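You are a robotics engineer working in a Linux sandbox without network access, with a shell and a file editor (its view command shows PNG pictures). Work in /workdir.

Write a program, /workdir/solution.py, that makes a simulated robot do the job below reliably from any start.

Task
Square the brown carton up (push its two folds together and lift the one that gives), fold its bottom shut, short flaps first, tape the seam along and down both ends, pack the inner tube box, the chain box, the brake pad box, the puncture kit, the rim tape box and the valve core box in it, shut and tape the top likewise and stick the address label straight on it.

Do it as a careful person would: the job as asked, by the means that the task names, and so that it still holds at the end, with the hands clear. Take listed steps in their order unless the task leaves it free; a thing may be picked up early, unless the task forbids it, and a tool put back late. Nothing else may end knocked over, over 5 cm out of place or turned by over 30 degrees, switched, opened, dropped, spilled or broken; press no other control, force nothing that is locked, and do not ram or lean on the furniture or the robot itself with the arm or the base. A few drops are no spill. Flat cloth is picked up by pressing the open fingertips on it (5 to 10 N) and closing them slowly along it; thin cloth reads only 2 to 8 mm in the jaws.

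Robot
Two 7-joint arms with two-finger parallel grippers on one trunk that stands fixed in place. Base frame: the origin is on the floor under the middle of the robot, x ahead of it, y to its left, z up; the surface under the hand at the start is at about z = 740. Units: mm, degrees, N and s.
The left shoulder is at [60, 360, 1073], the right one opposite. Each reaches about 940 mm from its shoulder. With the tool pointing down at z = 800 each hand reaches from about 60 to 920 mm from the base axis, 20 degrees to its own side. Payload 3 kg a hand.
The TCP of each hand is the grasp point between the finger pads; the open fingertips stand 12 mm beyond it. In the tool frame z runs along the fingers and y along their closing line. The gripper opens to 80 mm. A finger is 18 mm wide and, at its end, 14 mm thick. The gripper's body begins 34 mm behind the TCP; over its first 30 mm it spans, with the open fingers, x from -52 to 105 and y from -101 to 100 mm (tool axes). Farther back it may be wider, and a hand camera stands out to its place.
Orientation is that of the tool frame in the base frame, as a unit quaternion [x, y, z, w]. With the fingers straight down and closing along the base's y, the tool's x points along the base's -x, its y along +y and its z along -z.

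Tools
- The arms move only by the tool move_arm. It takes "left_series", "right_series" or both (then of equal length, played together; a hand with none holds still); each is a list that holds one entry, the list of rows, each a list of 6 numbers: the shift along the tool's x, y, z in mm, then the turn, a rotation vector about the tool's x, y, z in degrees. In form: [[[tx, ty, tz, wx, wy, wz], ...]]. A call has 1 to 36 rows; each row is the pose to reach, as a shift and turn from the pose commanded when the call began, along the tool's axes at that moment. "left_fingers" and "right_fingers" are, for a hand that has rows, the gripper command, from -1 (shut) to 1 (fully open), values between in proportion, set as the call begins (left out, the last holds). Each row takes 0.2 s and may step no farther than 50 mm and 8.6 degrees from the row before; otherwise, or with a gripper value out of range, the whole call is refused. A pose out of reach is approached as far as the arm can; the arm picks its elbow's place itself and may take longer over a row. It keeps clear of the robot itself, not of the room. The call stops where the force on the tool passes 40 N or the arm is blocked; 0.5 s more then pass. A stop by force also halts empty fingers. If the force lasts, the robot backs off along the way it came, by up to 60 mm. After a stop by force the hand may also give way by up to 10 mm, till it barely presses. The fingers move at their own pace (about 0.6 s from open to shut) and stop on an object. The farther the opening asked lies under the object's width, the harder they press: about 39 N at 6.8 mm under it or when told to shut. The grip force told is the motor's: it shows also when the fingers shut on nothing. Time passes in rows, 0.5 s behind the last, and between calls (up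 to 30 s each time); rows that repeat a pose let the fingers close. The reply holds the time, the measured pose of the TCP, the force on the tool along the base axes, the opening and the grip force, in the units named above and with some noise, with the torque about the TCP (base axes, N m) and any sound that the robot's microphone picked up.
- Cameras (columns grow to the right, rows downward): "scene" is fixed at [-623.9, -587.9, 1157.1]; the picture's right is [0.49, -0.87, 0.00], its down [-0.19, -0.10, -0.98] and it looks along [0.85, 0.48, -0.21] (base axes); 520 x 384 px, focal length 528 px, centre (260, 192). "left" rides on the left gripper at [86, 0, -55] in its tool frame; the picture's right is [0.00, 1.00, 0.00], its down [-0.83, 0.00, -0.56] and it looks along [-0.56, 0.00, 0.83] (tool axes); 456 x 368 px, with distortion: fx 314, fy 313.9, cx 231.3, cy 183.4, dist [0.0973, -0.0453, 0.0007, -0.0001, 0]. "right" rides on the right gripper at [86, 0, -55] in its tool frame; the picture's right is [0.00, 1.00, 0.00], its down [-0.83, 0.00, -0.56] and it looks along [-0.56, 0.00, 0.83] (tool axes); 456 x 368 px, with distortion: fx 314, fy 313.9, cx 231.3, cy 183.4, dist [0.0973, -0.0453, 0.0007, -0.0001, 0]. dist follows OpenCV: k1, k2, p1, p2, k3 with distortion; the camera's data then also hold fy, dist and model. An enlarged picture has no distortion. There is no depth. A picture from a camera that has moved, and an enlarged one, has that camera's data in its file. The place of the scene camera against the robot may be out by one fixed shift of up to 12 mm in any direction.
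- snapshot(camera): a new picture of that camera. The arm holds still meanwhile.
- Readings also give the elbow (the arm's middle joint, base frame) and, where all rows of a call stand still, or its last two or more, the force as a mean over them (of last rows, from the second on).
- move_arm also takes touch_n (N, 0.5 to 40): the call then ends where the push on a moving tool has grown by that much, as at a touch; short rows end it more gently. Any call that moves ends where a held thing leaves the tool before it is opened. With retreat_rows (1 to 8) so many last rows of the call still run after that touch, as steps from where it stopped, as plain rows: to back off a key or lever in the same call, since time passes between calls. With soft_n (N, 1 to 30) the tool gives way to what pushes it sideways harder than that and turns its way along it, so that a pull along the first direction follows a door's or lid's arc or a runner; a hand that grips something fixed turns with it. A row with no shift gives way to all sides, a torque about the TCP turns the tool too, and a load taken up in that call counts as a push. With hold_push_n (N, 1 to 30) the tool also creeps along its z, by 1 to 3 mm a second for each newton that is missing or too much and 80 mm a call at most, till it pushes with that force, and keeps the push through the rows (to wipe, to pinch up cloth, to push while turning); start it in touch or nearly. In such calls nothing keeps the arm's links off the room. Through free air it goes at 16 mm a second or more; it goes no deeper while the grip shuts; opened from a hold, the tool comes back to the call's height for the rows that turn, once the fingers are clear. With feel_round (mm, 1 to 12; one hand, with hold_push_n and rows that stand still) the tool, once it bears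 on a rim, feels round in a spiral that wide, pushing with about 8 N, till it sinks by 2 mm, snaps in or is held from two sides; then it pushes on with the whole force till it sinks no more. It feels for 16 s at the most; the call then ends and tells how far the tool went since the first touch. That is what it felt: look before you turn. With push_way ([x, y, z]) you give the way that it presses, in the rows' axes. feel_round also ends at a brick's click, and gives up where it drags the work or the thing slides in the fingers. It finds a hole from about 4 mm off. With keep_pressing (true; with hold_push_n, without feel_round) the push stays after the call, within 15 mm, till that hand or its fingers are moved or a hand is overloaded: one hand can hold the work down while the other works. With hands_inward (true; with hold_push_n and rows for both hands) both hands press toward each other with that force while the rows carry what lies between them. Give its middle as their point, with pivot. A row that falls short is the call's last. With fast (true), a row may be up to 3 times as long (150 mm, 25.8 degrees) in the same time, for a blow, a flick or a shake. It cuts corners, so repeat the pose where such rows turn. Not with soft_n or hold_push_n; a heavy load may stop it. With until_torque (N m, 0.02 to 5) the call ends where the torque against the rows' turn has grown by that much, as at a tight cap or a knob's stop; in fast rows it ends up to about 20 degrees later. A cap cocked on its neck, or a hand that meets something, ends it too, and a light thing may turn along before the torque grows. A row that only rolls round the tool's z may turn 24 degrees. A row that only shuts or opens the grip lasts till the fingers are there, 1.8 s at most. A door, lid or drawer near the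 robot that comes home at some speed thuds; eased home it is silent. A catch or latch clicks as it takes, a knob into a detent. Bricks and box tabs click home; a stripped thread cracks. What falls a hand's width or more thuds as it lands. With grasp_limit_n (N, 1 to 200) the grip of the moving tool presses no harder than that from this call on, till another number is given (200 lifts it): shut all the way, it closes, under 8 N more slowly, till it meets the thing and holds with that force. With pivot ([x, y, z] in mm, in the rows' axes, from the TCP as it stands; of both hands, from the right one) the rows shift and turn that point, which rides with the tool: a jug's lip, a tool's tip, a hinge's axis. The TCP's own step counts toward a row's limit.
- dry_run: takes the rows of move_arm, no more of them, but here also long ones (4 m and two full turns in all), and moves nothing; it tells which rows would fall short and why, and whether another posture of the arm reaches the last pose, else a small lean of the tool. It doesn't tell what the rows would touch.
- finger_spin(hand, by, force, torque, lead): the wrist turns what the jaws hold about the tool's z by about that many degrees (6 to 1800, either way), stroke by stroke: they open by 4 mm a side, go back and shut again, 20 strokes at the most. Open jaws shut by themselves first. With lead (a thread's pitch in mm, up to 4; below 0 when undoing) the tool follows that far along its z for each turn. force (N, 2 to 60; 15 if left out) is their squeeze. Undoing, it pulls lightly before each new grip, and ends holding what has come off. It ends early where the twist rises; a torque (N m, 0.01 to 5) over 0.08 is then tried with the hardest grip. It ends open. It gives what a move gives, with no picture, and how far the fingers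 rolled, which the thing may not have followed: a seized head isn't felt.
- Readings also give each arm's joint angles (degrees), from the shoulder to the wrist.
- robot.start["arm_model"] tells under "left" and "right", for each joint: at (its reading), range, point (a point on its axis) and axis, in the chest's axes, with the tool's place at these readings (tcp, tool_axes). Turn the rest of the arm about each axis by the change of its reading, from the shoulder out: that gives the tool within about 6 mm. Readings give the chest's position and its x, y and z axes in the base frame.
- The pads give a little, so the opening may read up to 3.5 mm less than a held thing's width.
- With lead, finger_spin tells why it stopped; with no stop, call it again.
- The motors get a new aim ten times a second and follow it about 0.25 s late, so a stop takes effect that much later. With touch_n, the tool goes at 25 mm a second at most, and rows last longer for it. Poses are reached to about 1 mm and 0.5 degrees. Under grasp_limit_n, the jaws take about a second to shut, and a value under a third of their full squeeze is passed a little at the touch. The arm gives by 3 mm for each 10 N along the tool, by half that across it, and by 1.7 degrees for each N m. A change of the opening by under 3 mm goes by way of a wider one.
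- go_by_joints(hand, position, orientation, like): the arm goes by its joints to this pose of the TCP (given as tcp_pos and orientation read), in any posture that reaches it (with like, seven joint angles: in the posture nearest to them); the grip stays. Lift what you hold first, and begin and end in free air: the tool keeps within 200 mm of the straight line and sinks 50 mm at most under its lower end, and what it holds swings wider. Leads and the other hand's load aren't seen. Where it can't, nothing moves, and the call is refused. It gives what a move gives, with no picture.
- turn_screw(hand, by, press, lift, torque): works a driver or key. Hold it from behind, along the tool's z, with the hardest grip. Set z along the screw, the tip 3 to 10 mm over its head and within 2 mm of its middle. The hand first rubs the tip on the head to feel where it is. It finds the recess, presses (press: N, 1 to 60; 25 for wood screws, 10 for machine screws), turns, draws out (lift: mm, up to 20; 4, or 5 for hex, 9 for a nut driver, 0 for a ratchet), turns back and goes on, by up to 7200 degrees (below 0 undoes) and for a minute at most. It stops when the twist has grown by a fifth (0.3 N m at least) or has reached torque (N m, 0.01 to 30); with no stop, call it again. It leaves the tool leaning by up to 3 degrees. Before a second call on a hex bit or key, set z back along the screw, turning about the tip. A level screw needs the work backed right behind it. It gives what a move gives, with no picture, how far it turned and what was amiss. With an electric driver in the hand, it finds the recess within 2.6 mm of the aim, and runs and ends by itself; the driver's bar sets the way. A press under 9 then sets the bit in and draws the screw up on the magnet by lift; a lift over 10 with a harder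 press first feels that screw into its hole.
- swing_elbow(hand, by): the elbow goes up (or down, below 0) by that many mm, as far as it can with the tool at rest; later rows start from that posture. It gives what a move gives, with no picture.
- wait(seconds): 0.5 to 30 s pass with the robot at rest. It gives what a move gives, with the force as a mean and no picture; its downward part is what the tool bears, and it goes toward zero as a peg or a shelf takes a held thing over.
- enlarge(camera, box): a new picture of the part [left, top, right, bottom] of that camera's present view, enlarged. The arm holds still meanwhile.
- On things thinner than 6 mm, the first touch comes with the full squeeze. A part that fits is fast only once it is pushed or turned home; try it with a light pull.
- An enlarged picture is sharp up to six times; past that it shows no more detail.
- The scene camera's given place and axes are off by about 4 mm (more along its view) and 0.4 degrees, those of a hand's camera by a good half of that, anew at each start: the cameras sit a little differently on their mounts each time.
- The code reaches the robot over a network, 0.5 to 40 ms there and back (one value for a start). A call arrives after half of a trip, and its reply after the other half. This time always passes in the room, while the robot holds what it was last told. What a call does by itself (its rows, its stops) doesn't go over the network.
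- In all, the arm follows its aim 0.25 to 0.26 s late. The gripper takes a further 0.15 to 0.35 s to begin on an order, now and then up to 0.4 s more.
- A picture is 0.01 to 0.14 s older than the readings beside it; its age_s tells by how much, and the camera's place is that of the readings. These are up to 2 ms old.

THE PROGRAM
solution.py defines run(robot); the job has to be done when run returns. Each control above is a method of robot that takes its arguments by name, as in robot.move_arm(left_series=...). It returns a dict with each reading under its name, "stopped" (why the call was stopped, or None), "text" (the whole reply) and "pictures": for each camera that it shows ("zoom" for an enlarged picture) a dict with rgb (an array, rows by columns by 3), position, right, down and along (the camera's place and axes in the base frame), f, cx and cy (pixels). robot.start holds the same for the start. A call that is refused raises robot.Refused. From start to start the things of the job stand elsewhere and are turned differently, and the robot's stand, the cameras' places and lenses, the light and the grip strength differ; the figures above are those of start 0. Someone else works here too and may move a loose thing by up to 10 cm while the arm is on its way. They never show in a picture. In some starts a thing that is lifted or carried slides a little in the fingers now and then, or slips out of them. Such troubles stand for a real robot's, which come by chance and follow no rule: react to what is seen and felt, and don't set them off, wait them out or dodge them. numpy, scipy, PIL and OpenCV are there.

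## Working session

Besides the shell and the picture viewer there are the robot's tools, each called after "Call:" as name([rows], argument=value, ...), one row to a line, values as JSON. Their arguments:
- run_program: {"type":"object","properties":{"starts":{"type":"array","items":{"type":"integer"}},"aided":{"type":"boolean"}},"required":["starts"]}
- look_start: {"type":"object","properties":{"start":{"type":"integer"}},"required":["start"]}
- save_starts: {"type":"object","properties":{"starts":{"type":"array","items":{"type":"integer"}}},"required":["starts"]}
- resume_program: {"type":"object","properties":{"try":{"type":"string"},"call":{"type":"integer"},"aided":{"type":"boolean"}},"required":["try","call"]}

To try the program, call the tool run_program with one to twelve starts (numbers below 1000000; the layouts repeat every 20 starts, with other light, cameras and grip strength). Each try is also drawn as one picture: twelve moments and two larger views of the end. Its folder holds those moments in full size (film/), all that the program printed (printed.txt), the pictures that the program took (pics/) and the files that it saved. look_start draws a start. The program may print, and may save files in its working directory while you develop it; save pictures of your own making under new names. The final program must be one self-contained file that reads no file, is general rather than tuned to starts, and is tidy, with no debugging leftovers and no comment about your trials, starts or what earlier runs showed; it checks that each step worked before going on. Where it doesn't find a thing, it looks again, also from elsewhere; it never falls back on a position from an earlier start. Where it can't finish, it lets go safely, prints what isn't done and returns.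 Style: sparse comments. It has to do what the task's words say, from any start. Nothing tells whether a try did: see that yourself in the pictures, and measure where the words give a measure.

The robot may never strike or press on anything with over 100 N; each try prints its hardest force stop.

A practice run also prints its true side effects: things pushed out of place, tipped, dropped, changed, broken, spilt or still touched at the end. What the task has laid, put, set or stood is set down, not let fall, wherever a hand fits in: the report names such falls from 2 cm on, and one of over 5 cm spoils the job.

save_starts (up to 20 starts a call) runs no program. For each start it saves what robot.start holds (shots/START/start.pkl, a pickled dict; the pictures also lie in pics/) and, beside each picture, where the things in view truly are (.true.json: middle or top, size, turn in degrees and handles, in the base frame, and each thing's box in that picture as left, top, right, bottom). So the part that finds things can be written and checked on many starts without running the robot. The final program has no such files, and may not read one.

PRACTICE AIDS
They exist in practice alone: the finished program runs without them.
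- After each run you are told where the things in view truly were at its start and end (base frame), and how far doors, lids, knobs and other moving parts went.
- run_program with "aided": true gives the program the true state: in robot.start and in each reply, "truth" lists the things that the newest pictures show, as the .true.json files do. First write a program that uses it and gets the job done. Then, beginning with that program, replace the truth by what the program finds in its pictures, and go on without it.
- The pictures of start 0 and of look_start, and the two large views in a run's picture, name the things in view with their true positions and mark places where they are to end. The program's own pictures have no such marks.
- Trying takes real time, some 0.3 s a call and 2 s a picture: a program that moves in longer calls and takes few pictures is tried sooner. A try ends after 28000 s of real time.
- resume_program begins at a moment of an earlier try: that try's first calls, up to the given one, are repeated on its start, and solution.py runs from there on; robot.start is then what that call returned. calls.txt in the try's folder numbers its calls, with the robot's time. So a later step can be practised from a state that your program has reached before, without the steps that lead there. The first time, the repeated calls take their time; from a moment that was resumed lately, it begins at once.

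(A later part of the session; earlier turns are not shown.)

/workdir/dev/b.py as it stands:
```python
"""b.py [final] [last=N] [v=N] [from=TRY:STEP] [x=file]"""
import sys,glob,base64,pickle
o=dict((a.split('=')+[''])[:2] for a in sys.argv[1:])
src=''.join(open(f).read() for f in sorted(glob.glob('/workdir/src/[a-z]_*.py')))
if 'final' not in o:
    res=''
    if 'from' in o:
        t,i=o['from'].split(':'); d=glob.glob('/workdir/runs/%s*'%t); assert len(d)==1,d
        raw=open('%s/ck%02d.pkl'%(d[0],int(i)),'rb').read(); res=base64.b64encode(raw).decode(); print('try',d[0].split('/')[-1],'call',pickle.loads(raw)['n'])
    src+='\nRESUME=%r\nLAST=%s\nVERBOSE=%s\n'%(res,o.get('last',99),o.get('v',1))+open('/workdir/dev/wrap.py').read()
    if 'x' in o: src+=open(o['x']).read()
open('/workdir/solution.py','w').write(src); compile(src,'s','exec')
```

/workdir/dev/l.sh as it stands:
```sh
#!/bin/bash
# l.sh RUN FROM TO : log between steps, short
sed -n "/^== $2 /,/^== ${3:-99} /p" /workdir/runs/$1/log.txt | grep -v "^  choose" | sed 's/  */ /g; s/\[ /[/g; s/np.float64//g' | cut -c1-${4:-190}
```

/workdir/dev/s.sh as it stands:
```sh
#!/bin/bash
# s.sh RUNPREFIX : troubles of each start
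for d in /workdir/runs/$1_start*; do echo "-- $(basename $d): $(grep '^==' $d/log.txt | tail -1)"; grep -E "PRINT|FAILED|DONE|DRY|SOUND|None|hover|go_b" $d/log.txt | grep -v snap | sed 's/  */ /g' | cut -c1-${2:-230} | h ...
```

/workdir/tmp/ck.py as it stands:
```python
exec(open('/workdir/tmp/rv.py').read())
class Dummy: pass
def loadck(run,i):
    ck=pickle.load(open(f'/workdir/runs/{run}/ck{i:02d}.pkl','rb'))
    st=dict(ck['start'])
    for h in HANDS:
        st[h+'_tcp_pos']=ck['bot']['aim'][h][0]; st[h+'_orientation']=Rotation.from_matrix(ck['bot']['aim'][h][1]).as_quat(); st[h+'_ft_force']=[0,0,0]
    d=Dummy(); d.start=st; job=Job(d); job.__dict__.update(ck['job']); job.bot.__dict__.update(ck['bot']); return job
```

Call:
resume_program(try="059_start6", call=72, aided=true)

```text
start 6: the program ran to its end; ended at 249 s after 91 calls; force stops 0; side effects: none; picture: runs/060_start6/film.png
truly, at the start (base frame, mm): brown carton middle [523.0, 50.0, 742.0], turned -90.0 degrees; inner tube box middle [485.0, 224.0, 761.0], turned -27.0 degrees; brown carton inside top [478.0, 50.0, 818.0], turned -90.0 degrees; chain box middle [431.0, 352.0, 754.0], turned 154.0 degrees; brake pad box middle [736.0, 32.0, 755.0], turned -70.0 degrees; puncture kit middle [566.0, 339.0, 751.0], turned -139.0 degrees; rim tape box middle [756.0, 309.0, 752.0], turned 124.0 degrees; valve core box middle [705.0, 174.0, 752.0], turned -65.0 degrees; address label middle [523.0, -460.0, 815.0], turned -90.0 degrees; brown carton back top flap middle [612.0, -100.0, 751.0], turned to 0.0 degrees (shut 90.0, open 0.0); brown carton back wall middle [523.0, -100.0, 751.0], turned to 178.0 degrees (shut 90.0, open 0.0); brown carton right wall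 middle [523.0, -135.0, 744.0], turned to 2.0 degrees (shut 90.0, open 0.0); leaflet middle [887.0, -25.0, 873.0], turned -90.0 degrees; red tape gun middle [552.0, -305.0, 769.0], turned 0.0 degrees; brown carton front top flap middle [612.0, 50.0, 742.0], turned to 0.0 degrees (shut 90.0, open 0.0); sprocket spacer middle [653.0, 455.0, 755.0], turned -90.0 degrees
truly, at the end (base frame, mm): brown carton middle [488.0, 18.0, 866.0], turned -149.0 degrees; inner tube box middle [486.0, 238.0, 761.0], turned -18.0 degrees; brown carton inside top [528.0, -47.0, 911.0], turned -149.0 degrees; chain box middle [431.0, 352.0, 754.0], turned 154.0 degrees; brake pad box middle [736.0, 32.0, 755.0], turned -70.0 degrees; puncture kit middle [566.0, 339.0, 751.0], turned -139.0 degrees; rim tape box middle [756.0, 309.0, 752.0], turned 124.0 degrees; valve core box middle [705.0, 174.0, 752.0], turned -65.0 degrees; address label middle [523.0, -460.0, 815.0], turned -90.0 degrees; brown carton front bottom flap middle [508.0, -14.0, 917.0], turned to 90.1 degrees (shut 90.0, open 0.0); brown carton back bottom flap middle [547.0, -81.0, 917.0], turned to 90.0 degrees (shut 90.0, open 0.0); brown carton left bottom flap middle [590.0, -9.0, 913.0], turned to 89.8 degrees (shut 90.0, open 0.0); brown carton right bottom flap middle [465.0, -87.0, 913.0], turned to 89.8 degrees (shut 90.0, open 0.0); brown carton back wall middle [567.0, -114.0, 866.0], turned to 90.9 degrees (shut 90.0, open 0.0); brown carton left wall middle [623.0, 10.0, 866.0], turned to 89.1 degrees (shut 90.0, open 0.0); brown carton right wall middle [432.0, -106.0, 866.0], turned to 89.1 degrees (shut 90.0, open 0.0)
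truly, parts that move: brown carton back top flap turns from 90 (shut) to 0 (open) degrees: 0 at the start, 0 to 1.1 on the way, 1.1 at the end; brown carton back wall turns from 90 (shut) to 0 (open) degrees: 178 at the start, 45 to 178 on the way, 90.9 at the end; brown carton right wall turns from 90 (shut) to 0 (open) degrees: 2 at the start, 2 to 135 on the way, 89.1 at the end; brown carton front top flap turns from 90 (shut) to 0 (open) degrees: 0 at the start, 0 to 0 on the way, 0 at the end; brown carton right bottom flap turns from 90 (shut) to 0 (open) degrees: -0 at the start, -0 to 164.1 on the way, 89.8 at the end; brown carton back bottom flap turns from 90 (shut) to 0 (open) degrees: 0 at the start, 0 to 90.2 on the way, 90 at the end; brown carton left wall turns from 90 (shut) to 0 (open) degrees: 2 at the start, 2 to 135 on the way, 89.1 at the end; brown carton left top flap turns from 90 (shut) to 0 (open) degrees: 0 at the start, 0 to 0 on the way, 0 at the end
```

```bash
cd /workdir; dev/l.sh 060_start6 6 99 200
```

```text
== 6 tape the bottom (call 72, 0s)
 73 move 131s r [507 -318 1040] F[0.1 0.1 0.1] g50 [31, -15, -23, 139, -16, 58, 18] 
 75 move 132s r [507 -320 883] F[0.9 -0.1 0.5] g50 
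 76 find_gun [690. -351.4 0. ] err [-2. 1.5] 0.0 0.3s
 77 move 134s r [506 -316 817] F[0.1 0. 0.1] g50 
 78 move 135s r [506 -317 772] F[-0.2 0.3 0.5] g50 
 79 move 137s r [506 -316 773] F[0.3 0.5 2.6] g23 T[-23 1 2] 
 80 move 139s r [506 -316 831] F[-1.1 -0.3 -3.5] g22 T[7 33 -4] 
 81 move 141s r [504 -313 1070] F[-0.1 0.9 -5.3] g22 T[7 30 -6] 
 82 move 143s l [477 -84 1033] F[0.2 0.3 -0.8] g80 [16, 15, 34, 108, -10, 60, -96] 
 83 move 144s l [478 -84 1013] F[-0.8 0.2 0.2] g80 
 84 move 145s l [478 -84 974] F[0.2 -0.7 0.5] g80 
 85 move 146s l [478 -82 966] F[0.6 -0.5 3.4] g64 
 86 move 147s l [478 -82 957] F[-1.3 -0.7 2.4] g53 
 87 move 149s l [478 -82 948] F[1.5 0.3 7.9] g42 
 88 move 150s l [478 -83 937] F[2. 0.3 8.7] g40 
 89 move 151s l [478 -83 932] F[0.7 1.1 8. ] g39 
 90 move 156s r [684 46 1129] F[-0.6 -1.2 -4.3] g22 T[2 -1 9] [18, 51, -5, 59, 88, 106, 70] 
 91 move 157s r [676 41 1057] F[-0.4 0.1 -3.6] g22 T[4 0 4] 
 R 91 142,-43 t0 n0 F0.3,0.6 g22 
 92 move 158s r [670 37 1056] F[0.8 -0.4 -3.7] g22 T[0 -1 8] 
 R 92 134,-43 t0 n0 F0.1,0.5 g22 
 93 move 159s r [667 36 1056] F[-0.6 -0.3 -4.4] g22 T[0 -1 9] 
 R 93 131,-43 t0 n0 F-0.1,-0.2 g22 
 94 move 160s r [665 34 1056] F[0.2 1. -4.2] g22 T[0 -6 6] 
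 R 94 128,-43 t0 n0 F0.1,0.0 g22 
 95 move 161s r [663 33 1056] F[0.9 1.2 -3.8] g22 T[-5 0 -28] 
 R 95 125,-43 t0 n0 F2.1,0.4 g22 
 96 move 162s r [660 31 1056] F[2.3 1.7 -4. ] g22 T[-3 4 -61] 
 R 96 122,-43 t0 n0 F3.8,0.2 g22 
 97 move 163s r [660 31 1056] F[3.7 2.3 -4.4] g22 T[-7 0 -65] 
 R 97 120,-43 t0 n0 F3.9,-0.2 g22 
 98 move 164s r [658 30 1057] F[3.6 2.1 -4. ] g22 T[-10 3 -74] 
 R 98 119,-43 t0 n0 F4.5,0.2 g22 
 99 move 165s r [658 30 1066] F[3.5 1.9 -4.1] g22 T[-3 -6 -62] 
 R 99 119,-34 t0 n0 F3.8,0.1 g22 
 100 move 166s r [658 30 1074] F[3.3 2.4 -4.3] g22 T[-5 1 -67] 
 R 100 118,-25 t0 n0 F4.1,-0.1 g22 
 101 move 167s r [658 29 1084] F[3.1 1.9 -3.8] g22 T[-8 -3 -68] 
 R 101 118,-16 t0 n0 F4.2,0.4 g22 
 102 move 168s r [657 29 1088] F[3.9 2.7 -5.1] g22 T[-11 0 -76] 
 R 102 116,-12 t0 n14 F4.4,-0.9 g22 
 103 move 169s r [656 28 1091] F[3.5 2.8 -4.3] g22 T[-8 -3 -75] 
 R 103 116,-8 t0 n0 F4.5,-0.1 g22 
 104 move 170s r [657 28 1095] F[3.7 2.6 -3.8] g22 T[-8 -2 -70] 
 R 104 116,-4 t0 n7 F4.3,0.4 g22 
 105 move 171s r [655 28 1099] F[3.8 3.4 -4.4] g22 T[-8 -6 -79] 
 R 105 115,-0 t0 n13 F4.7,-0.2 g22 
 106 move 172s r [654 28 1103] F[4. 2.2 -5.8] g22 T[-8 -6 -81] 
 R 106 114,4 t0 n5 F4.6,-1.6 g22 
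 107 move 173s r [655 27 1108] F[3.3 2. -1.5] g22 T[-5 2 -57] 
 R 107 115,8 t0 n0 F4.0,2.7 g22 
 108 move 174s r [652 27 1112] F[3. 0.4 -1.4] g22 T[-1 0 -41] 
 R 108 113,11 t0 n30 F3.1,2.8 g22 
 109 move 175s r [650 25 1114] F[2.3 1.1 -3.3] g22 T[-4 -1 -48] 
 R 109 110,14 t0 n50 F3.2,0.9 g22 
 110 move 176s r [647 23 1118] F[2.5 1.4 -0.8] g22 T[3 0 -36] 
 R 110 107,17 t0 n24 F3.0,3.4 g22 
 111 move 177s r [644 21 1119] F[0.5 -0.6 -1.6] g22 T[1 -1 14] 
 R 111 104,19 t0 n54 F0.2,2.6 g22 
 112 move 178s r [640 20 1119] F[-0.2 1.1 -0.4] g22 T[1 -8 12] 
 R 112 100,19 t0 n84 F0.5,3.8 g22 
 113 move 179s r [634 15 1119] F[0.8 0.9 1.8] g22 T[2 -2 16] 
 R 113 91,18 t0 n90 F0.6,6.0 g22 
 114 move 180s r [625 11 1119] F[0.7 0.9 4.3] g22 T[-2 -7 17] 
 R 114 82,17 t0 n90 F1.0,8.5 g22 
 115 move 181s r [617 5 1119] F[1.1 -0.2 5. ] g22 T[0 -5 19] 
 R 115 73,17 t0 n90 F1.1,9.2 g22 
 116 move 185s l [512 15 977] F[0. 1.1 0.3] g39 [10, 6, 32, 133, 99, 10, -114] 
 117 move 187s l [512 15 934] F[0.5 -0.1 10.5] g50 
 118 move 189s r [590 -11 1119] F[0.5 0.3 0.8] g22 T[0 0 21] 
 R 118 40,18 t0 n90 F0.2,5.0 g22 
 119 move 191s r [527 -49 1122] F[-0.4 0.2 7.1] g22 T[3 -7 19] [17, 18, -7, 111, 78, 108, 40] 
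 R 119 -0,17 t10 n90 F-0.3,11.3 g22 
 120 move 194s r [456 -92 1115] F[-0.2 -0.3 1.5] g22 T[5 -11 -12] [15, 6, -8, 126, 74, 108, 19] 
 R 120 -35,18 t25 n90 F0.2,5.9 g22 
 121 move 197s r [387 -133 1092] F[-0.9 -0.2 -1.2] g22 T[1 -1 -7] [13, -2, -10, 140, 68, 108, -4] 
 R 121 -65,17 t42 n90 F-0.2,3.6 g22 
 122 move 200s r [336 -165 1060] F[-0.4 0. 1.1] g22 T[3 -2 -50] [11, -6, -12, 150, 63, 107, -25] 
 R 122 -90,14 t56 n90 F-0.1,5.7 g22 
 123 move 201s r [331 -167 1060] F[0.5 0.5 0.6] g22 T[4 0 -55] 
 R 123 -95,14 t56 n90 F1.0,5.2 g22 
 124 move 202s r [326 -171 1060] F[0.3 1.1 1.4] g22 T[1 4 -51] 
 R 124 -100,14 t56 n90 F0.6,5.3 g22 
 125 move 203s r [322 -173 1060] F[-0.7 0.1 2.2] g22 T[1 5 -47] 
 R 125 -105,14 t56 n91 F-0.7,6.2 g22 
 126 move 204s r [318 -176 1060] F[0.9 -0.3 0.8] g22 T[-2 -5 -46] 
 R 126 -110,13 t56 n105 F0.6,4.9 g22 
 127 move 204s r [314 -178 1060] F[-0.4 -0.2 1.5] g22 T[7 0 -46] 
 R 127 -115,13 t56 n91 F-0.4,5.8 g22 
 128 move 205s r [309 -181 1058] F[-1.3 -1.3 -2.2] g22 T[2 2 38] 
 R 128 -120,13 t56 n102 F-2.2,1.4 g22 
 129 move 206s r [306 -183 1055] F[-2.7 -1.2 -0.4] g22 T[5 -7 -5] 
 R 129 -123,9 t56 n132 F-2.3,4.7 g22 
 130 move 207s r [303 -185 1050] F[-1. 0.4 -3.2] g22 T[1 -2 32] 
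 R 130 -127,6 t56 n125 F-0.9,0.6 g22 
 131 move 208s r [302 -185 1046] F[-1.5 -0.1 -4.7] g22 T[-3 -2 43] 
 R 131 -128,1 t56 n155 F-1.1,-0.1 g22 
 132 move 209s r [303 -185 1043] F[-7. -4.6 0.8] g22 T[5 -18 41] 
 R 132 -126,-4 t56 n180 F-7.5,6.3 g22 
 133 move 210s r [301 -186 1040] F[-4.7 -1.8 4.3] g22 T[9 -8 -15] 
 R 133 -130,-8 t56 n148 F-5.2,8.0 g22 
 134 move 211s r [297 -189 1036] F[0.5 -0.5 -4. ] g22 T[-2 -3 27] 
 R 134 -135,-10 t56 n131 F0.1,0.0 g22 
 135 move 212s r [297 -188 1030] F[-0.4 0.6 -4.4] g22 T[1 -3 27] 
 R 135 -135,-15 t56 n161 F0.1,-0.0 g22 
 136 move 213s r [300 -186 1022] F[-0.7 -0.4 -4.5] g22 T[1 0 30] 
 R 136 -132,-23 t56 n180 F-0.4,0.3 g22 
 137 move 214s r [301 -186 1014] F[-0.7 -0.5 -4.7] g22 T[0 2 33] 
 R 137 -129,-31 t56 n180 F-0.5,0.1 g22 
 138 move 216s r [303 -184 1007] F[-2.5 -2.1 -2.9] g22 T[-2 -6 70] 
 R 138 -127,-39 t56 n180 F-3.7,0.6 g22 
 139 move 217s r [303 -184 998] F[-5.2 -2.7 -3. ] g22 T[-3 -9 67] 
 R 139 -126,-47 t56 n180 F-5.2,2.2 g22 
 140 move 218s r [303 -184 991] F[-3.8 -3.2 -2.7] g22 T[-5 -12 67] 
 R 140 -127,-55 t56 n180 F-4.7,1.7 g22 
 141 move 220s r [321 -174 1008] F[-3.6 -2.7 -3.7] g22 T[-5 -6 79] 
 R 141 -127,-55 t48 n180 F-4.1,0.9 g22 
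 142 move 221s r [330 -168 1016] F[-2.4 -1.8 -4.1] g22 T[-4 -8 72] 
 R 142 -126,-55 t44 n180 F-3.0,0.1 g22 
 143 move 222s r [340 -162 1023] F[-4.7 -2.4 -2.8] g22 T[-6 -18 83] 
 143 SOUND ['heard: snap']
 R 143 -124,-55 t40 n180 F-4.6,1.9 g22 SNAP
 144 move 224s r [320 -175 1021] F[0.3 -0.1 -4. ] g22 T[0 -2 24] 
 R 144 -149,-55 t40 n180 F-0.0,0.0 g22 
 145 move 227s r [358 -150 1183] F[0.2 -0.4 -5.6] g22 T[5 2 20] [14, -17, -13, 143, 68, 111, 30] 
 R 145 -165,83 t20 n180 F0.1,-1.3 g22 
 146 move 228s l [511 17 1011] F[1. 0. 0.1] g50 
 147 move 231s l [529 113 1133] F[-0.1 0. -0.2] g50 [-8, -7, 34, 116, 6, 69, -67] 
 148 move 234s r [505 -316 1071] F[-0.6 -0.1 -4.2] g22 T[7 28 -3] [10, -16, -2, 136, -10, 62, 14] 
 150 move 236s r [505 -317 800] F[-0.3 0.8 -4.2] g22 T[8 27 -5] 
 151 move 238s l [528 113 1133] F[-0.4 0. -1.6] g50 [-8, -7, 34, 116, 6, 69, -67] r [507 -317 777] F[-1.1 -0.4 -2.4] g22 T[0 13 -3] [10, 21, -5, 144, -22, 16, 26] stopped in row 8 (right hand): the fo
 152 move 240s r [507 -318 777] F[-0.4 -0.2 0.2] g55 
 153 move 241s r [507 -318 886] F[0.2 -0.5 -1. ] g55 
 154 move 244s l [637 50 1100] F[0.4 0.2 -0.3] g80 [-2, 22, 36, 89, -12, 74, -102] r [421 -150 1100] F[-0.2 0.2 0.2] g80 [26, -25, 4, 140, 2, 63, -15] 
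 155 swin 245s l [636 50 1100] F[0.8 -0.3 0. ] g80 [18, 19, 12, 90, -2, 73, -107] 
 157 tape_contrast 0.36
 158 move 248s l [526 114 1144] F[0.1 1.1 0. ] g80 r [527 -216 1146] F[0.1 -0.1 -0.2] g80 
 160 find_carton [528.3 -49.9 31.7 -0.5 89.9 90.1 87. 86.1] err [1.4 2.2] 0.7 | C[488.0, 18.0, 866.0] y-149.0 t90 bbf=90 bw=90.9 fbf=90.1 lbf=89.8 lw=89.1 rbf=89.8 rw=89.1 0.9s
DONE 160 247.8
end C[488.0, 18.0, 866.0] y-149.0 t90 bbf=90 bw=90.9 fbf=90.1 lbf=89.8 lw=89.1 rbf=89.8 rw=89.1
```

```bash
cd /workdir; cat tmp/t2.py | head -40; python3 tmp/t2.py 060; ls runs/060_start6
```

```text
exec(open('/workdir/tmp/ck.py').read())
import glob,sys
rows=[]
for f in sorted(sum([glob.glob(f'/workdir/runs/{r}*/v*_ends.pkl') for r in sys.argv[1:]],[])):
    vs=views(f); c,rim=pickle.load(open(f.replace('ends','endspose'),'rb'))
    p=find_carton(vs,rim,place_of(c),vec(90,90,90,90)); 
    print(f[14:],place_of(c),p)
    c=spot(*p[:3]); sh=p[3]
    s=np.arange(-213,214.); y=np.arange(-78,79.)
    S,Yy=np.meshgrid(s,y)
    P=np.dstack([np.clip(S,-113.5,113.5)+Yy*sin(sh),Yy,rim+3.5*(abs(S)<110)-np.maximum(abs(S)-113.5,0)])
    ims=[]
    for v in vs:
        uv=v.project(apply(c,P)); im=sample(v.rgb,uv).copy()
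        for d in (10,20,30,40,50,60):
            for sg in (1,-1): im[:6+6*(d==50),int(213+sg*(113.5+d))]=(255,0,255)
        b=sample(v.blue-v.red,uv); ims+= [im,np.repeat(np.clip((b+1.5)*200,0,255).astype(np.uint8)[...,None],3,2)]
    rows.append(np.hstack(ims))
cv2.imwrite('/workdir/tmp/m.png',np.vstack(rows)[:,:,::-1])
060_start6/v157_ends.pkl [527.4 -50.7  31.1] [526.7 -49.4  30.9   1.2  90.   90.   87.7  87.2]
calls.txt
ck06.pkl
end_left.png
end_right.png
end_scene.png
film
film.png
log.txt
pics
printed.txt
solution.py
v076_gun.pkl
v076_gun.png
v157_ends.pkl
v157_ends.png
v157_endspose.pkl
v160_carton.pkl
v160_carton.png
```

View /workdir/tmp/m.png

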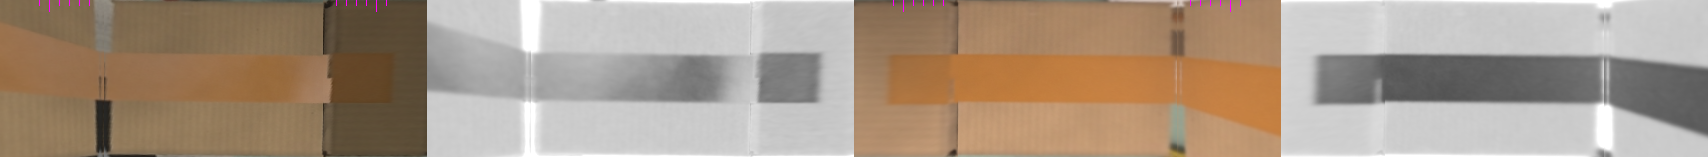

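```bash
cd /workdir; cp -r src tmp/src_060; python3 dev/b.py
```

```text
(no output)
```

Call:
run_program(starts=[0,3,7,9], aided=true)

```text
start 0: the program ran to its end; ended at 1076 s after 710 calls; force stops 1, the hardest at 40 N; side effects: none; picture: runs/061_start0/film.png
truly, at the start (base frame, mm): brown carton middle [389.0, 147.0, 742.0], turned -82.0 degrees; inner tube box middle [421.0, 313.0, 761.0], turned 8.0 degrees; brown carton inside top [345.0, 141.0, 818.0], turned -82.0 degrees; chain box middle [358.0, 434.0, 754.0], turned 53.0 degrees; brake pad box middle [566.0, 285.0, 755.0], turned 120.0 degrees; puncture kit middle [524.0, 440.0, 751.0], turned -152.0 degrees; rim tape box middle [671.0, 271.0, 752.0], turned 128.0 degrees; valve core box middle [679.0, 371.0, 752.0], turned 153.0 degrees; address label middle [441.0, -360.0, 815.0], turned -85.0 degrees; brown carton back top flap middle [499.0, 12.0, 751.0], turned to 0.0 degrees (shut 90.0, open 0.0); brown carton back wall middle [411.0, -1.0, 751.0], turned to 178.0 degrees (shut 90.0, open 0.0); sprocket spacer middle [603.0, 555.0, 755.0], turned -90.0 degrees; brown carton front top flap middle [477.0, 160.0, 742.0], turned to 0.0 degrees (shut 90.0, open 0.0); red tape gun middle [495.0, -196.0, 769.0], turned -3.0 degrees; brown carton left top flap middle [468.0, 195.0, 748.0], turned to 0.0 degrees (shut 90.0, open 0.0); twelve-tooth sprocket middle [613.0, 640.0, 756.0], turned -90.0 degrees
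truly, at the end (base frame, mm): brown carton middle [507.0, 54.0, 792.0], turned -156.0 degrees; address label middle [491.0, 94.0, 845.0], turned -65.0 degrees; brown carton back top flap middle [460.0, 159.0, 843.0], turned to 90.2 degrees (shut 90.0, open 0.0); brown carton front top flap middle [492.0, 89.0, 843.0], turned to 90.3 degrees (shut 90.0, open 0.0); brown carton left top flap middle [543.0, 153.0, 839.0], turned to 90.0 degrees (shut 90.0, open 0.0); brown carton right top flap middle [408.0, 94.0, 839.0], turned to 90.0 degrees (shut 90.0, open 0.0); brown carton back wall middle [444.0, 194.0, 792.0], turned to 90.5 degrees (shut 90.0, open 0.0); brown carton left wall middle [578.0, 169.0, 792.0], turned to 89.5 degrees (shut 90.0, open 0.0); brown carton right wall middle [374.0, 79.0, 792.0], turned to 89.5 degrees (shut 90.0, open 0.0); red tape gun middle [502.0, -217.0, 769.0], turned -3.0 degrees
truly, parts that move: brown carton back top flap turns from 90 (shut) to 0 (open) degrees: 0 at the start, -121.2 to 90.3 on the way, 90.2 at the end; brown carton back wall turns from 90 (shut) to 0 (open) degrees: 178 at the start, 45.3 to 178 on the way, 90.5 at the end; brown carton front top flap turns from 90 (shut) to 0 (open) degrees: 0 at the start, -115.4 to 90.3 on the way, 90.3 at the end; brown carton left top flap turns from 90 (shut) to 0 (open) degrees: 0 at the start, -120.6 to 129.1 on the way, 90 at the end; brown carton left wall turns from 90 (shut) to 0 (open) degrees: 2 at the start, 2 to 134.7 on the way, 89.5 at the end; brown carton left bottom flap turns from 90 (shut) to 0 (open) degrees: 0 at the start, 0 to 162.9 on the way, 89.7 at the end; brown carton right top flap turns from 90 (shut) to 0 (open) degrees: -0 at the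 start, -131.6 to 139.2 on the way, 90 at the end; brown carton right wall turns from 90 (shut) to 0 (open) degrees: 2 at the start, 2 to 90.2 on the way, 89.5 at the end
square the carton: the fingers do not bear on the two folds
tape the bottom: the tape does not run along the seam and down both ends
tape the bottom: stopped in row 4 (right hand): the held thing left the tool; the commanded pose is now the measured one
tape the bottom: stopped in row 4 (right hand): the force on the tool passed its limit at 40 N (the readings are from after the stop); the commanded pose is now the measured one
tape the bottom: the tape does not run along the seam and down both ends
pack the puncture kit: stopped in row 9 (left hand): the held thing left the tool; the commanded pose is now the measured one

start 3: the program ran to its end; ended at 621 s after 384 calls; force stops 1, the hardest at 40 N; side effects: none; picture: runs/061_start3/film.png
truly, at the start (base frame, mm): brown carton middle [477.0, 198.0, 742.0], turned -87.0 degrees; inner tube box middle [482.0, 362.0, 761.0], turned 4.0 degrees; brown carton inside top [432.0, 196.0, 818.0], turned -87.0 degrees; chain box middle [464.0, 495.0, 754.0], turned 89.0 degrees; brake pad box middle [741.0, 302.0, 755.0], turned -36.0 degrees; puncture kit middle [718.0, 463.0, 751.0], turned 20.0 degrees; rim tape box middle [586.0, 462.0, 752.0], turned 34.0 degrees; valve core box middle [612.0, 377.0, 752.0], turned 158.0 degrees; address label middle [470.0, -314.0, 815.0], turned -80.0 degrees; brown carton back top flap middle [572.0, 52.0, 751.0], turned to 0.0 degrees (shut 90.0, open 0.0); red tape gun middle [586.0, -135.0, 769.0], turned -10.0 degrees; brown carton right top flap middle [570.0, 17.0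, 744.0], turned to -0.0 degrees (shut 90.0, open 0.0); brown carton back wall middle [484.0, 48.0, 751.0], turned to 178.0 degrees (shut 90.0, open 0.0); sprocket spacer middle [653.0, 605.0, 755.0], turned -90.0 degrees; brown carton right bottom flap middle [401.0, 9.0, 744.0], turned to -0.0 degrees (shut 90.0, open 0.0); brown carton back bottom flap middle [395.0, 44.0, 751.0], turned to 0.0 degrees (shut 90.0, open 0.0)
truly, at the end (base frame, mm): brown carton middle [532.0, 31.0, 793.0], turned -157.0 degrees; chain box middle [495.0, 123.0, 799.0], turned -67.0 degrees; puncture kit middle [461.0, 59.0, 758.0], turned -70.0 degrees; address label middle [470.0, -314.0, 815.0], turned -80.0 degrees; brown carton back top flap middle [474.0, 166.0, 881.0], turned to 8.8 degrees (shut 90.0, open 0.0); brown carton front top flap middle [522.0, 55.0, 871.0], turned to 42.7 degrees (shut 90.0, open 0.0); brown carton left top flap middle [570.0, 129.0, 841.0], turned to 86.9 degrees (shut 90.0, open 0.0); brown carton right top flap middle [434.0, 73.0, 842.0], turned to 85.5 degrees (shut 90.0, open 0.0); brown carton back wall middle [471.0, 172.0, 792.0], turned to 90.8 degrees (shut 90.0, open 0.0); brown carton left wall middle [605.0, 144.0, 792.0], turned to 89.2 degrees (shut 90.0, open 0.0); brown carton right wall middle [399.0, 58.0, 792.0], turned to 89.2 degrees (shut 90.0, open 0.0); red tape gun middle [589.0, -135.0, 769.0], turned -10.0 degrees; label feeder middle [496.0, -309.0, 777.0], turned -80.0 degrees
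truly, parts that move: brown carton back top flap turns from 90 (shut) to 0 (open) degrees: 0 at the start, -122.7 to 62 on the way, 8.8 at the end; brown carton right top flap turns from 90 (shut) to 0 (open) degrees: -0 at the start, -126.7 to 141 on the way, 85.5 at the end; brown carton back wall turns from 90 (shut) to 0 (open) degrees: 178 at the start, 46.3 to 178 on the way, 90.8 at the end; brown carton right bottom flap turns from 90 (shut) to 0 (open) degrees: -0 at the start, -0 to 169.2 on the way, 89.7 at the end; brown carton back bottom flap turns from 90 (shut) to 0 (open) degrees: 0 at the start, 0 to 90.3 on the way, 89.9 at the end; brown carton left bottom flap turns from 90 (shut) to 0 (open) degrees: 0 at the start, 0 to 165.7 on the way, 89.7 at the end; brown carton left wall turns from 90 (shut) to 0 (open) degrees: 2 at the start, 2 to 133.7 on the way, 89.2 at the end; brown carton front bottom flap turns from 90 (shut) to 0 (open) degrees: 0 at the start, 0 to 90.3 on the way, 89.9 at the end
pack the inner tube box: stopped in row 7 (left hand): the held thing left the tool; the commanded pose is now the measured one
fold the long top flaps: the left hand fell short of a pose
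fold the long top flaps: the left hand fell short of a pose
fold the long top flaps: the left hand fell short of a pose
fold the long top flaps: the left hand fell short of a pose
fold the long top flaps: stopped in row 5 (left hand): the force on the tool passed its limit at 40 N (the readings are from after the stop); the commanded pose is now the measured one

start 7: the program ran to its end; ended at 576 s after 417 calls; force stops 1, the hardest at 40 N; side effects: none; picture: runs/061_start7/film.png
truly, at the start (base frame, mm): brown carton middle [523.0, 50.0, 742.0], turned -90.0 degrees; inner tube box middle [421.0, 241.0, 761.0], turned -175.0 degrees; brown carton inside top [478.0, 50.0, 818.0], turned -90.0 degrees; chain box middle [464.0, 352.0, 754.0], turned -82.0 degrees; brake pad box middle [733.0, 84.0, 755.0], turned -125.0 degrees; puncture kit middle [541.0, 359.0, 751.0], turned 92.0 degrees; rim tape box middle [610.0, 285.0, 752.0], turned 105.0 degrees; valve core box middle [765.0, 272.0, 752.0], turned 12.0 degrees; address label middle [523.0, -460.0, 815.0], turned -90.0 degrees; brown carton back wall middle [523.0, -100.0, 751.0], turned to 178.0 degrees (shut 90.0, open 0.0); brown carton back top flap middle [612.0, -100.0, 751.0], turned to 0.0 degrees (shut 90.0, open 0.0); brown carton back bottom flap middle [434.0, -100.0, 751.0], turned to 0.0 degrees (shut 90.0, open 0.0); brown carton left wall middle [523.0, 85.0, 748.0], turned to 2.0 degrees (shut 90.0, open 0.0); brown carton front top flap middle [612.0, 50.0, 742.0], turned to 0.0 degrees (shut 90.0, open 0.0); brown carton front bottom flap middle [434.0, 50.0, 742.0], turned to 0.0 degrees (shut 90.0, open 0.0); brown carton left top flap middle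 [608.0, 85.0, 748.0], turned to 0.0 degrees (shut 90.0, open 0.0)
truly, at the end (base frame, mm): brown carton middle [422.0, -9.0, 866.0], turned -147.0 degrees; inner tube box middle [421.0, 241.0, 761.0], turned -175.0 degrees; chain box middle [464.0, 352.0, 754.0], turned -82.0 degrees; brake pad box middle [733.0, 84.0, 755.0], turned -125.0 degrees; puncture kit middle [541.0, 359.0, 751.0], turned 92.0 degrees; rim tape box middle [610.0, 285.0, 752.0], turned 105.0 degrees; valve core box middle [765.0, 272.0, 752.0], turned 12.0 degrees; address label middle [523.0, -460.0, 815.0], turned -90.0 degrees; brown carton front bottom flap middle [438.0, -35.0, 940.0], turned to 53.2 degrees (shut 90.0, open 0.0); brown carton back bottom flap middle [488.0, -113.0, 940.0], turned to 53.2 degrees (shut 90.0, open 0.0); brown carton left bottom flap middle [525.0, -34.0, 915.0], turned to 87.2 degrees (shut 90.0, open 0.0); brown carton right bottom flap middle [401.0, -114.0, 915.0], turned to 87.2 degrees (shut 90.0, open 0.0); brown carton back wall middle [505.0, -139.0, 866.0], turned to 90.0 degrees (shut 90.0, open 0.0); brown carton left wall middle [557.0, -14.0, 866.0], turned to 90.0 degrees (shut 90.0, open 0.0); brown carton right wall middle [369.0, -134.0, 866.0], turned to 90.0 degrees (shut 90.0, open 0.0); brown carton back top flap middle [504.0, -138.0, 778.0], turned to 0.7 degrees (shut 90.0, open 0.0)
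truly, parts that move: brown carton back wall turns from 90 (shut) to 0 (open) degrees: 178 at the start, 46 to 178 on the way, 90 at the end; brown carton back top flap turns from 90 (shut) to 0 (open) degrees: 0 at the start, -0.9 to 1.4 on the way, 0.7 at the end; brown carton back bottom flap turns from 90 (shut) to 0 (open) degrees: 0 at the start, 0 to 90.3 on the way, 53.2 at the end; brown carton left wall turns from 90 (shut) to 0 (open) degrees: 2 at the start, 2 to 134 on the way, 90 at the end; brown carton front top flap turns from 90 (shut) to 0 (open) degrees: 0 at the start, 0 to 1.5 on the way, 0.4 at the end; brown carton front bottom flap turns from 90 (shut) to 0 (open) degrees: 0 at the start, 0 to 90.3 on the way, 53.2 at the end; brown carton left top flap turns from 90 (shut) to 0 (open) degrees: 0 at the start, 0 to 0 on the way, -0 at the end; brown carton right bottom flap turns from 90 (shut) to 0 (open) degrees: -0 at the start, -0 to 160.7 on the way, 87.2 at the end
tape the bottom: the tape does not run along the seam and down both ends
tape the bottom: the roller does not follow the carton
tape the bottom: the tape does not run along the seam and down both ends
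tape the bottom: stopped in row 3 (right hand): the held thing left the tool; the commanded pose is now the measured one
tape the bottom: stopped in row 4 (left hand): the force on the tool passed its limit at 40 N (the readings are from after the stop) (hand on the other arm); the commanded pose is now the measured one

start 9: the program ran to its end; ended at 955 s after 641 calls; force stops 0; side effects: none; picture: runs/061_start9/film.png
truly, at the start (base frame, mm): brown carton middle [548.0, 39.0, 742.0], turned -89.0 degrees; inner tube box middle [458.0, 243.0, 761.0], turned 160.0 degrees; brown carton inside top [503.0, 38.0, 818.0], turned -89.0 degrees; chain box middle [603.0, 344.0, 754.0], turned 57.0 degrees; brake pad box middle [655.0, 219.0, 755.0], turned -19.0 degrees; puncture kit middle [722.0, 103.0, 751.0], turned 87.0 degrees; rim tape box middle [502.0, 363.0, 752.0], turned 92.0 degrees; valve core box middle [706.0, 355.0, 752.0], turned 22.0 degrees; address label middle [607.0, -446.0, 815.0], turned -95.0 degrees; brown carton back bottom flap middle [462.0, -113.0, 751.0], turned to 0.0 degrees (shut 90.0, open 0.0); brown carton back wall middle [551.0, -111.0, 751.0], turned to 178.0 degrees (shut 90.0, open 0.0); brown carton right bottom flap middle [467.0, -148.0, 744.0], turned to -0.0 degrees (shut 90.0, open 0.0); brown carton right wall middle [552.0, -146.0, 744.0], turned to 2.0 degrees (shut 90.0, open 0.0); brown carton front bottom flap middle [459.0, 37.0, 742.0], turned to 0.0 degrees (shut 90.0, open 0.0); brown carton left bottom flap middle [462.0, 72.0, 748.0], turned to 0.0 degrees (shut 90.0, open 0.0); brown carton back top flap middle [640.0, -109.0, 751.0], turned to 0.0 degrees (shut 90.0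, open 0.0)
truly, at the end (base frame, mm): brown carton middle [556.0, 0.0, 792.0], turned -156.0 degrees; address label middle [541.0, 44.0, 845.0], turned -66.0 degrees; brown carton front top flap middle [541.0, 35.0, 843.0], turned to 90.2 degrees (shut 90.0, open 0.0); brown carton back top flap middle [509.0, 106.0, 843.0], turned to 90.2 degrees (shut 90.0, open 0.0); brown carton right top flap middle [457.0, 40.0, 839.0], turned to 89.9 degrees (shut 90.0, open 0.0); brown carton left top flap middle [592.0, 100.0, 839.0], turned to 89.9 degrees (shut 90.0, open 0.0); brown carton back wall middle [493.0, 140.0, 792.0], turned to 90.2 degrees (shut 90.0, open 0.0); brown carton right wall middle [423.0, 25.0, 792.0], turned to 89.8 degrees (shut 90.0, open 0.0); brown carton left wall middle [627.0, 116.0, 792.0], turned to 89.8 degrees (shut 90.0, open 0.0); red tape gun middle [616.0, -299.0, 769.0], turned 4.0 degrees; sprocket spacer middle [653.0, 455.0, 755.0], turned -90.0 degrees
truly, parts that move: brown carton back bottom flap turns from 90 (shut) to 0 (open) degrees: 0 at the start, 0 to 90.3 on the way, 90 at the end; brown carton back wall turns from 90 (shut) to 0 (open) degrees: 178 at the start, 45.2 to 178 on the way, 90.2 at the end; brown carton right bottom flap turns from 90 (shut) to 0 (open) degrees: -0 at the start, -0 to 166.2 on the way, 89.7 at the end; brown carton right wall turns from 90 (shut) to 0 (open) degrees: 2 at the start, 2 to 134.8 on the way, 89.8 at the end; brown carton front bottom flap turns from 90 (shut) to 0 (open) degrees: 0 at the start, 0 to 90.2 on the way, 90 at the end; brown carton left bottom flap turns from 90 (shut) to 0 (open) degrees: 0 at the start, 0 to 163.6 on the way, 89.7 at the end; brown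 carton back top flap turns from 90 (shut) to 0 (open) degrees: 0 at the start, -117.7 to 90.3 on the way, 90.2 at the end; brown carton left wall turns from 90 (shut) to 0 (open) degrees: 2 at the start, 2 to 134.8 on the way, 89.8 at the end
tape the bottom: the tape does not run along the seam and down both ends
tape the bottom: the tape does not run along the seam and down both ends
```

```bash
cd /workdir; dev/s.sh 061 200 14; python3 tmp/t2.py 061 | cut -c1-150
```

```text
-- 061_start0: == 21 press the label down (call 691, 1049s)
 hover [-2.3 0.7 -0.4] share 0.73
PRINT square the carton: the fingers do not bear on the two folds
 hover [-1.4 0.5 -0.4] share 0.61
PRINT tape the bottom: the tape does not run along the seam and down both ends
PRINT tape the bottom: stopped in row 4 (right hand): the held thing left the tool; the commanded pose is now the measured one
PRINT tape the bottom: stopped in row 4 (right hand): the force on the tool passed its limit at 40 N (the readings are from after the stop); the commanded pose is now the measured one
PRINT tape the bottom: the tape does not run along the seam and down both ends
PRINT pack the puncture kit: stopped in row 9 (left hand): the held thing left the tool; the commanded pose is now the measured one
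 463 find_box puncture kit None 0.4s
 675 go_b 1012s r [ 378 -396 915] F[ 0.2 -0.5 0.1] g80 [-32, -12, 1, 166, 69, 62, -18] 
DONE 707 1074.5
-- 061_start3: == 18 fold the long top flaps (call 325, 515s)
 hover [-0.2 1.6 -2.7] share 0.78
PRINT pack the inner tube box: stopped in row 7 (left hand): the held thing left the tool; the commanded pose is now the measured one
PRINT fold the long top flaps: the left hand fell short of a pose
PRINT fold the long top flaps: the left hand fell short of a pose
PRINT fold the long top flaps: the left hand fell short of a pose
PRINT fold the long top flaps: the left hand fell short of a pose
PRINT fold the long top flaps: stopped in row 5 (left hand): the force on the tool passed its limit at 40 N (the readings are from after the stop); the commanded pose is now the measured one
FAILED Failed('stopped in row 5 (left hand): the force on the tool passed its limit at 40 N (the readings are from after the stop); the commanded pose is now the measured one') [('attempt', 1570), ('a
-- 061_start7: == 6 tape the bottom (call 76, 126s)
 hover [-1.5 -0.5 -0.5] share 0.65
PRINT tape the bottom: the tape does not run along the seam and down both ends
PRINT tape the bottom: the roller does not follow the carton
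PRINT tape the bottom: the tape does not run along the seam and down both ends
PRINT tape the bottom: stopped in row 3 (right hand): the held thing left the tool; the commanded pose is now the measured one
PRINT tape the bottom: stopped in row 4 (left hand): the force on the tool passed its limit at 40 N (the readings are from after the stop) (hand on the other arm); the commanded pose is now the measur
FAILED Failed('stopped in row 4 (left hand): the force on the tool passed its limit at 40 N (the readings are from after the stop) (hand on the other arm); the commanded pose is now the measured one')
-- 061_start9: == 21 press the label down (call 622, 928s)
 hover [ 0.5 1.4 -0.9] share 0.63
PRINT tape the bottom: the tape does not run along the seam and down both ends
PRINT tape the bottom: the tape does not run along the seam and down both ends
 606 go_b 889s r [ 547 -468 914] F[ 0.2 0.2 -0.3] g80 [-31, 10, 4, 138, 77, 56, -9] 
DONE 638 953.7
061_start0/v174_ends.pkl [479.5  42.3  29.4] [478.8  44.   29.9   2.5  90.2  89.2  94.2  88.7]
061_start0/v182_ends.pkl [479.7  43.4  29.7] [478.7  44.2  29.9   2.4  90.1  89.6  93.6  88.5]
061_start0/v198_ends.pkl [479.5  43.5  29.9] [478.8  43.9  29.9   2.4  90.2  89.   93.7  88.6]
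061_start0/v216_ends.pkl [479.5  43.7  29.8] [478.6  44.2  30.    2.4  90.3  89.1  94.2  88.5]
061_start0/v301_ends.pkl [479.5  43.7  29.8] [480.   44.8  30.2   2.4  90.1  89.6  94.9  88.9]
061_start0/v310_ends.pkl [481.1  44.2  30. ] [480.   44.8  30.2   2.5  90.   89.6  94.1  88.6]
061_start0/v399_ends.pkl [481.1  44.2  30. ] [488.4  49.7  32.4   2.4  90.   90.   89.1  88.4]
061_start0/v669_ends.pkl [475.8 122.1  23.6] [474.7 121.8  24.   -0.5  90.7  88.7  86.6  90.4]
061_start3/v158_ends.pkl [504.7  91.6  23. ] [500.9  93.9  23.    4.   90.   90.   86.8  87.8]
061_start7/v163_ends.pkl [528.  -50.7  27.9] [530.6 -50.4  30.5  -0.   90.4  90.3  54.5  54.5]
061_start7/v355_ends.pkl [459.5 -86.2  31.3] [465.5 -81.9  33.8  -1.   90.5  89.7  55.3  55.2]
061_start9/v158_ends.pkl [522.6 -42.4  27.6] [526.7 -40.1  29.3   0.3  90.   90.   83.5  83.4]
061_start9/v167_ends.pkl [524.1 -40.9  28.7] [526.7 -40.1  29.2   1.6  90.   90.   83.2  83.4]
061_start9/v253_ends.pkl [524.1 -40.9  28.7] [532.1 -39.2  31.2  -0.6  90.   90.   84.3  84.8]
061_start9/v263_ends.pkl [529.3 -39.8  30.8] [532.7 -39.   31.3   1.3  90.   90.   82.9  84.1]
061_start9/v349_ends.pkl [529.3 -39.8  30.8] [534.  -37.9  31.8   0.2  90.   90.   84.   84.8]
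061_start9/v599_ends.pkl [521.2  72.9  23.9] [524.2  72.7  24.4  -1.7  89.9  90.   85.5  85.3]
```

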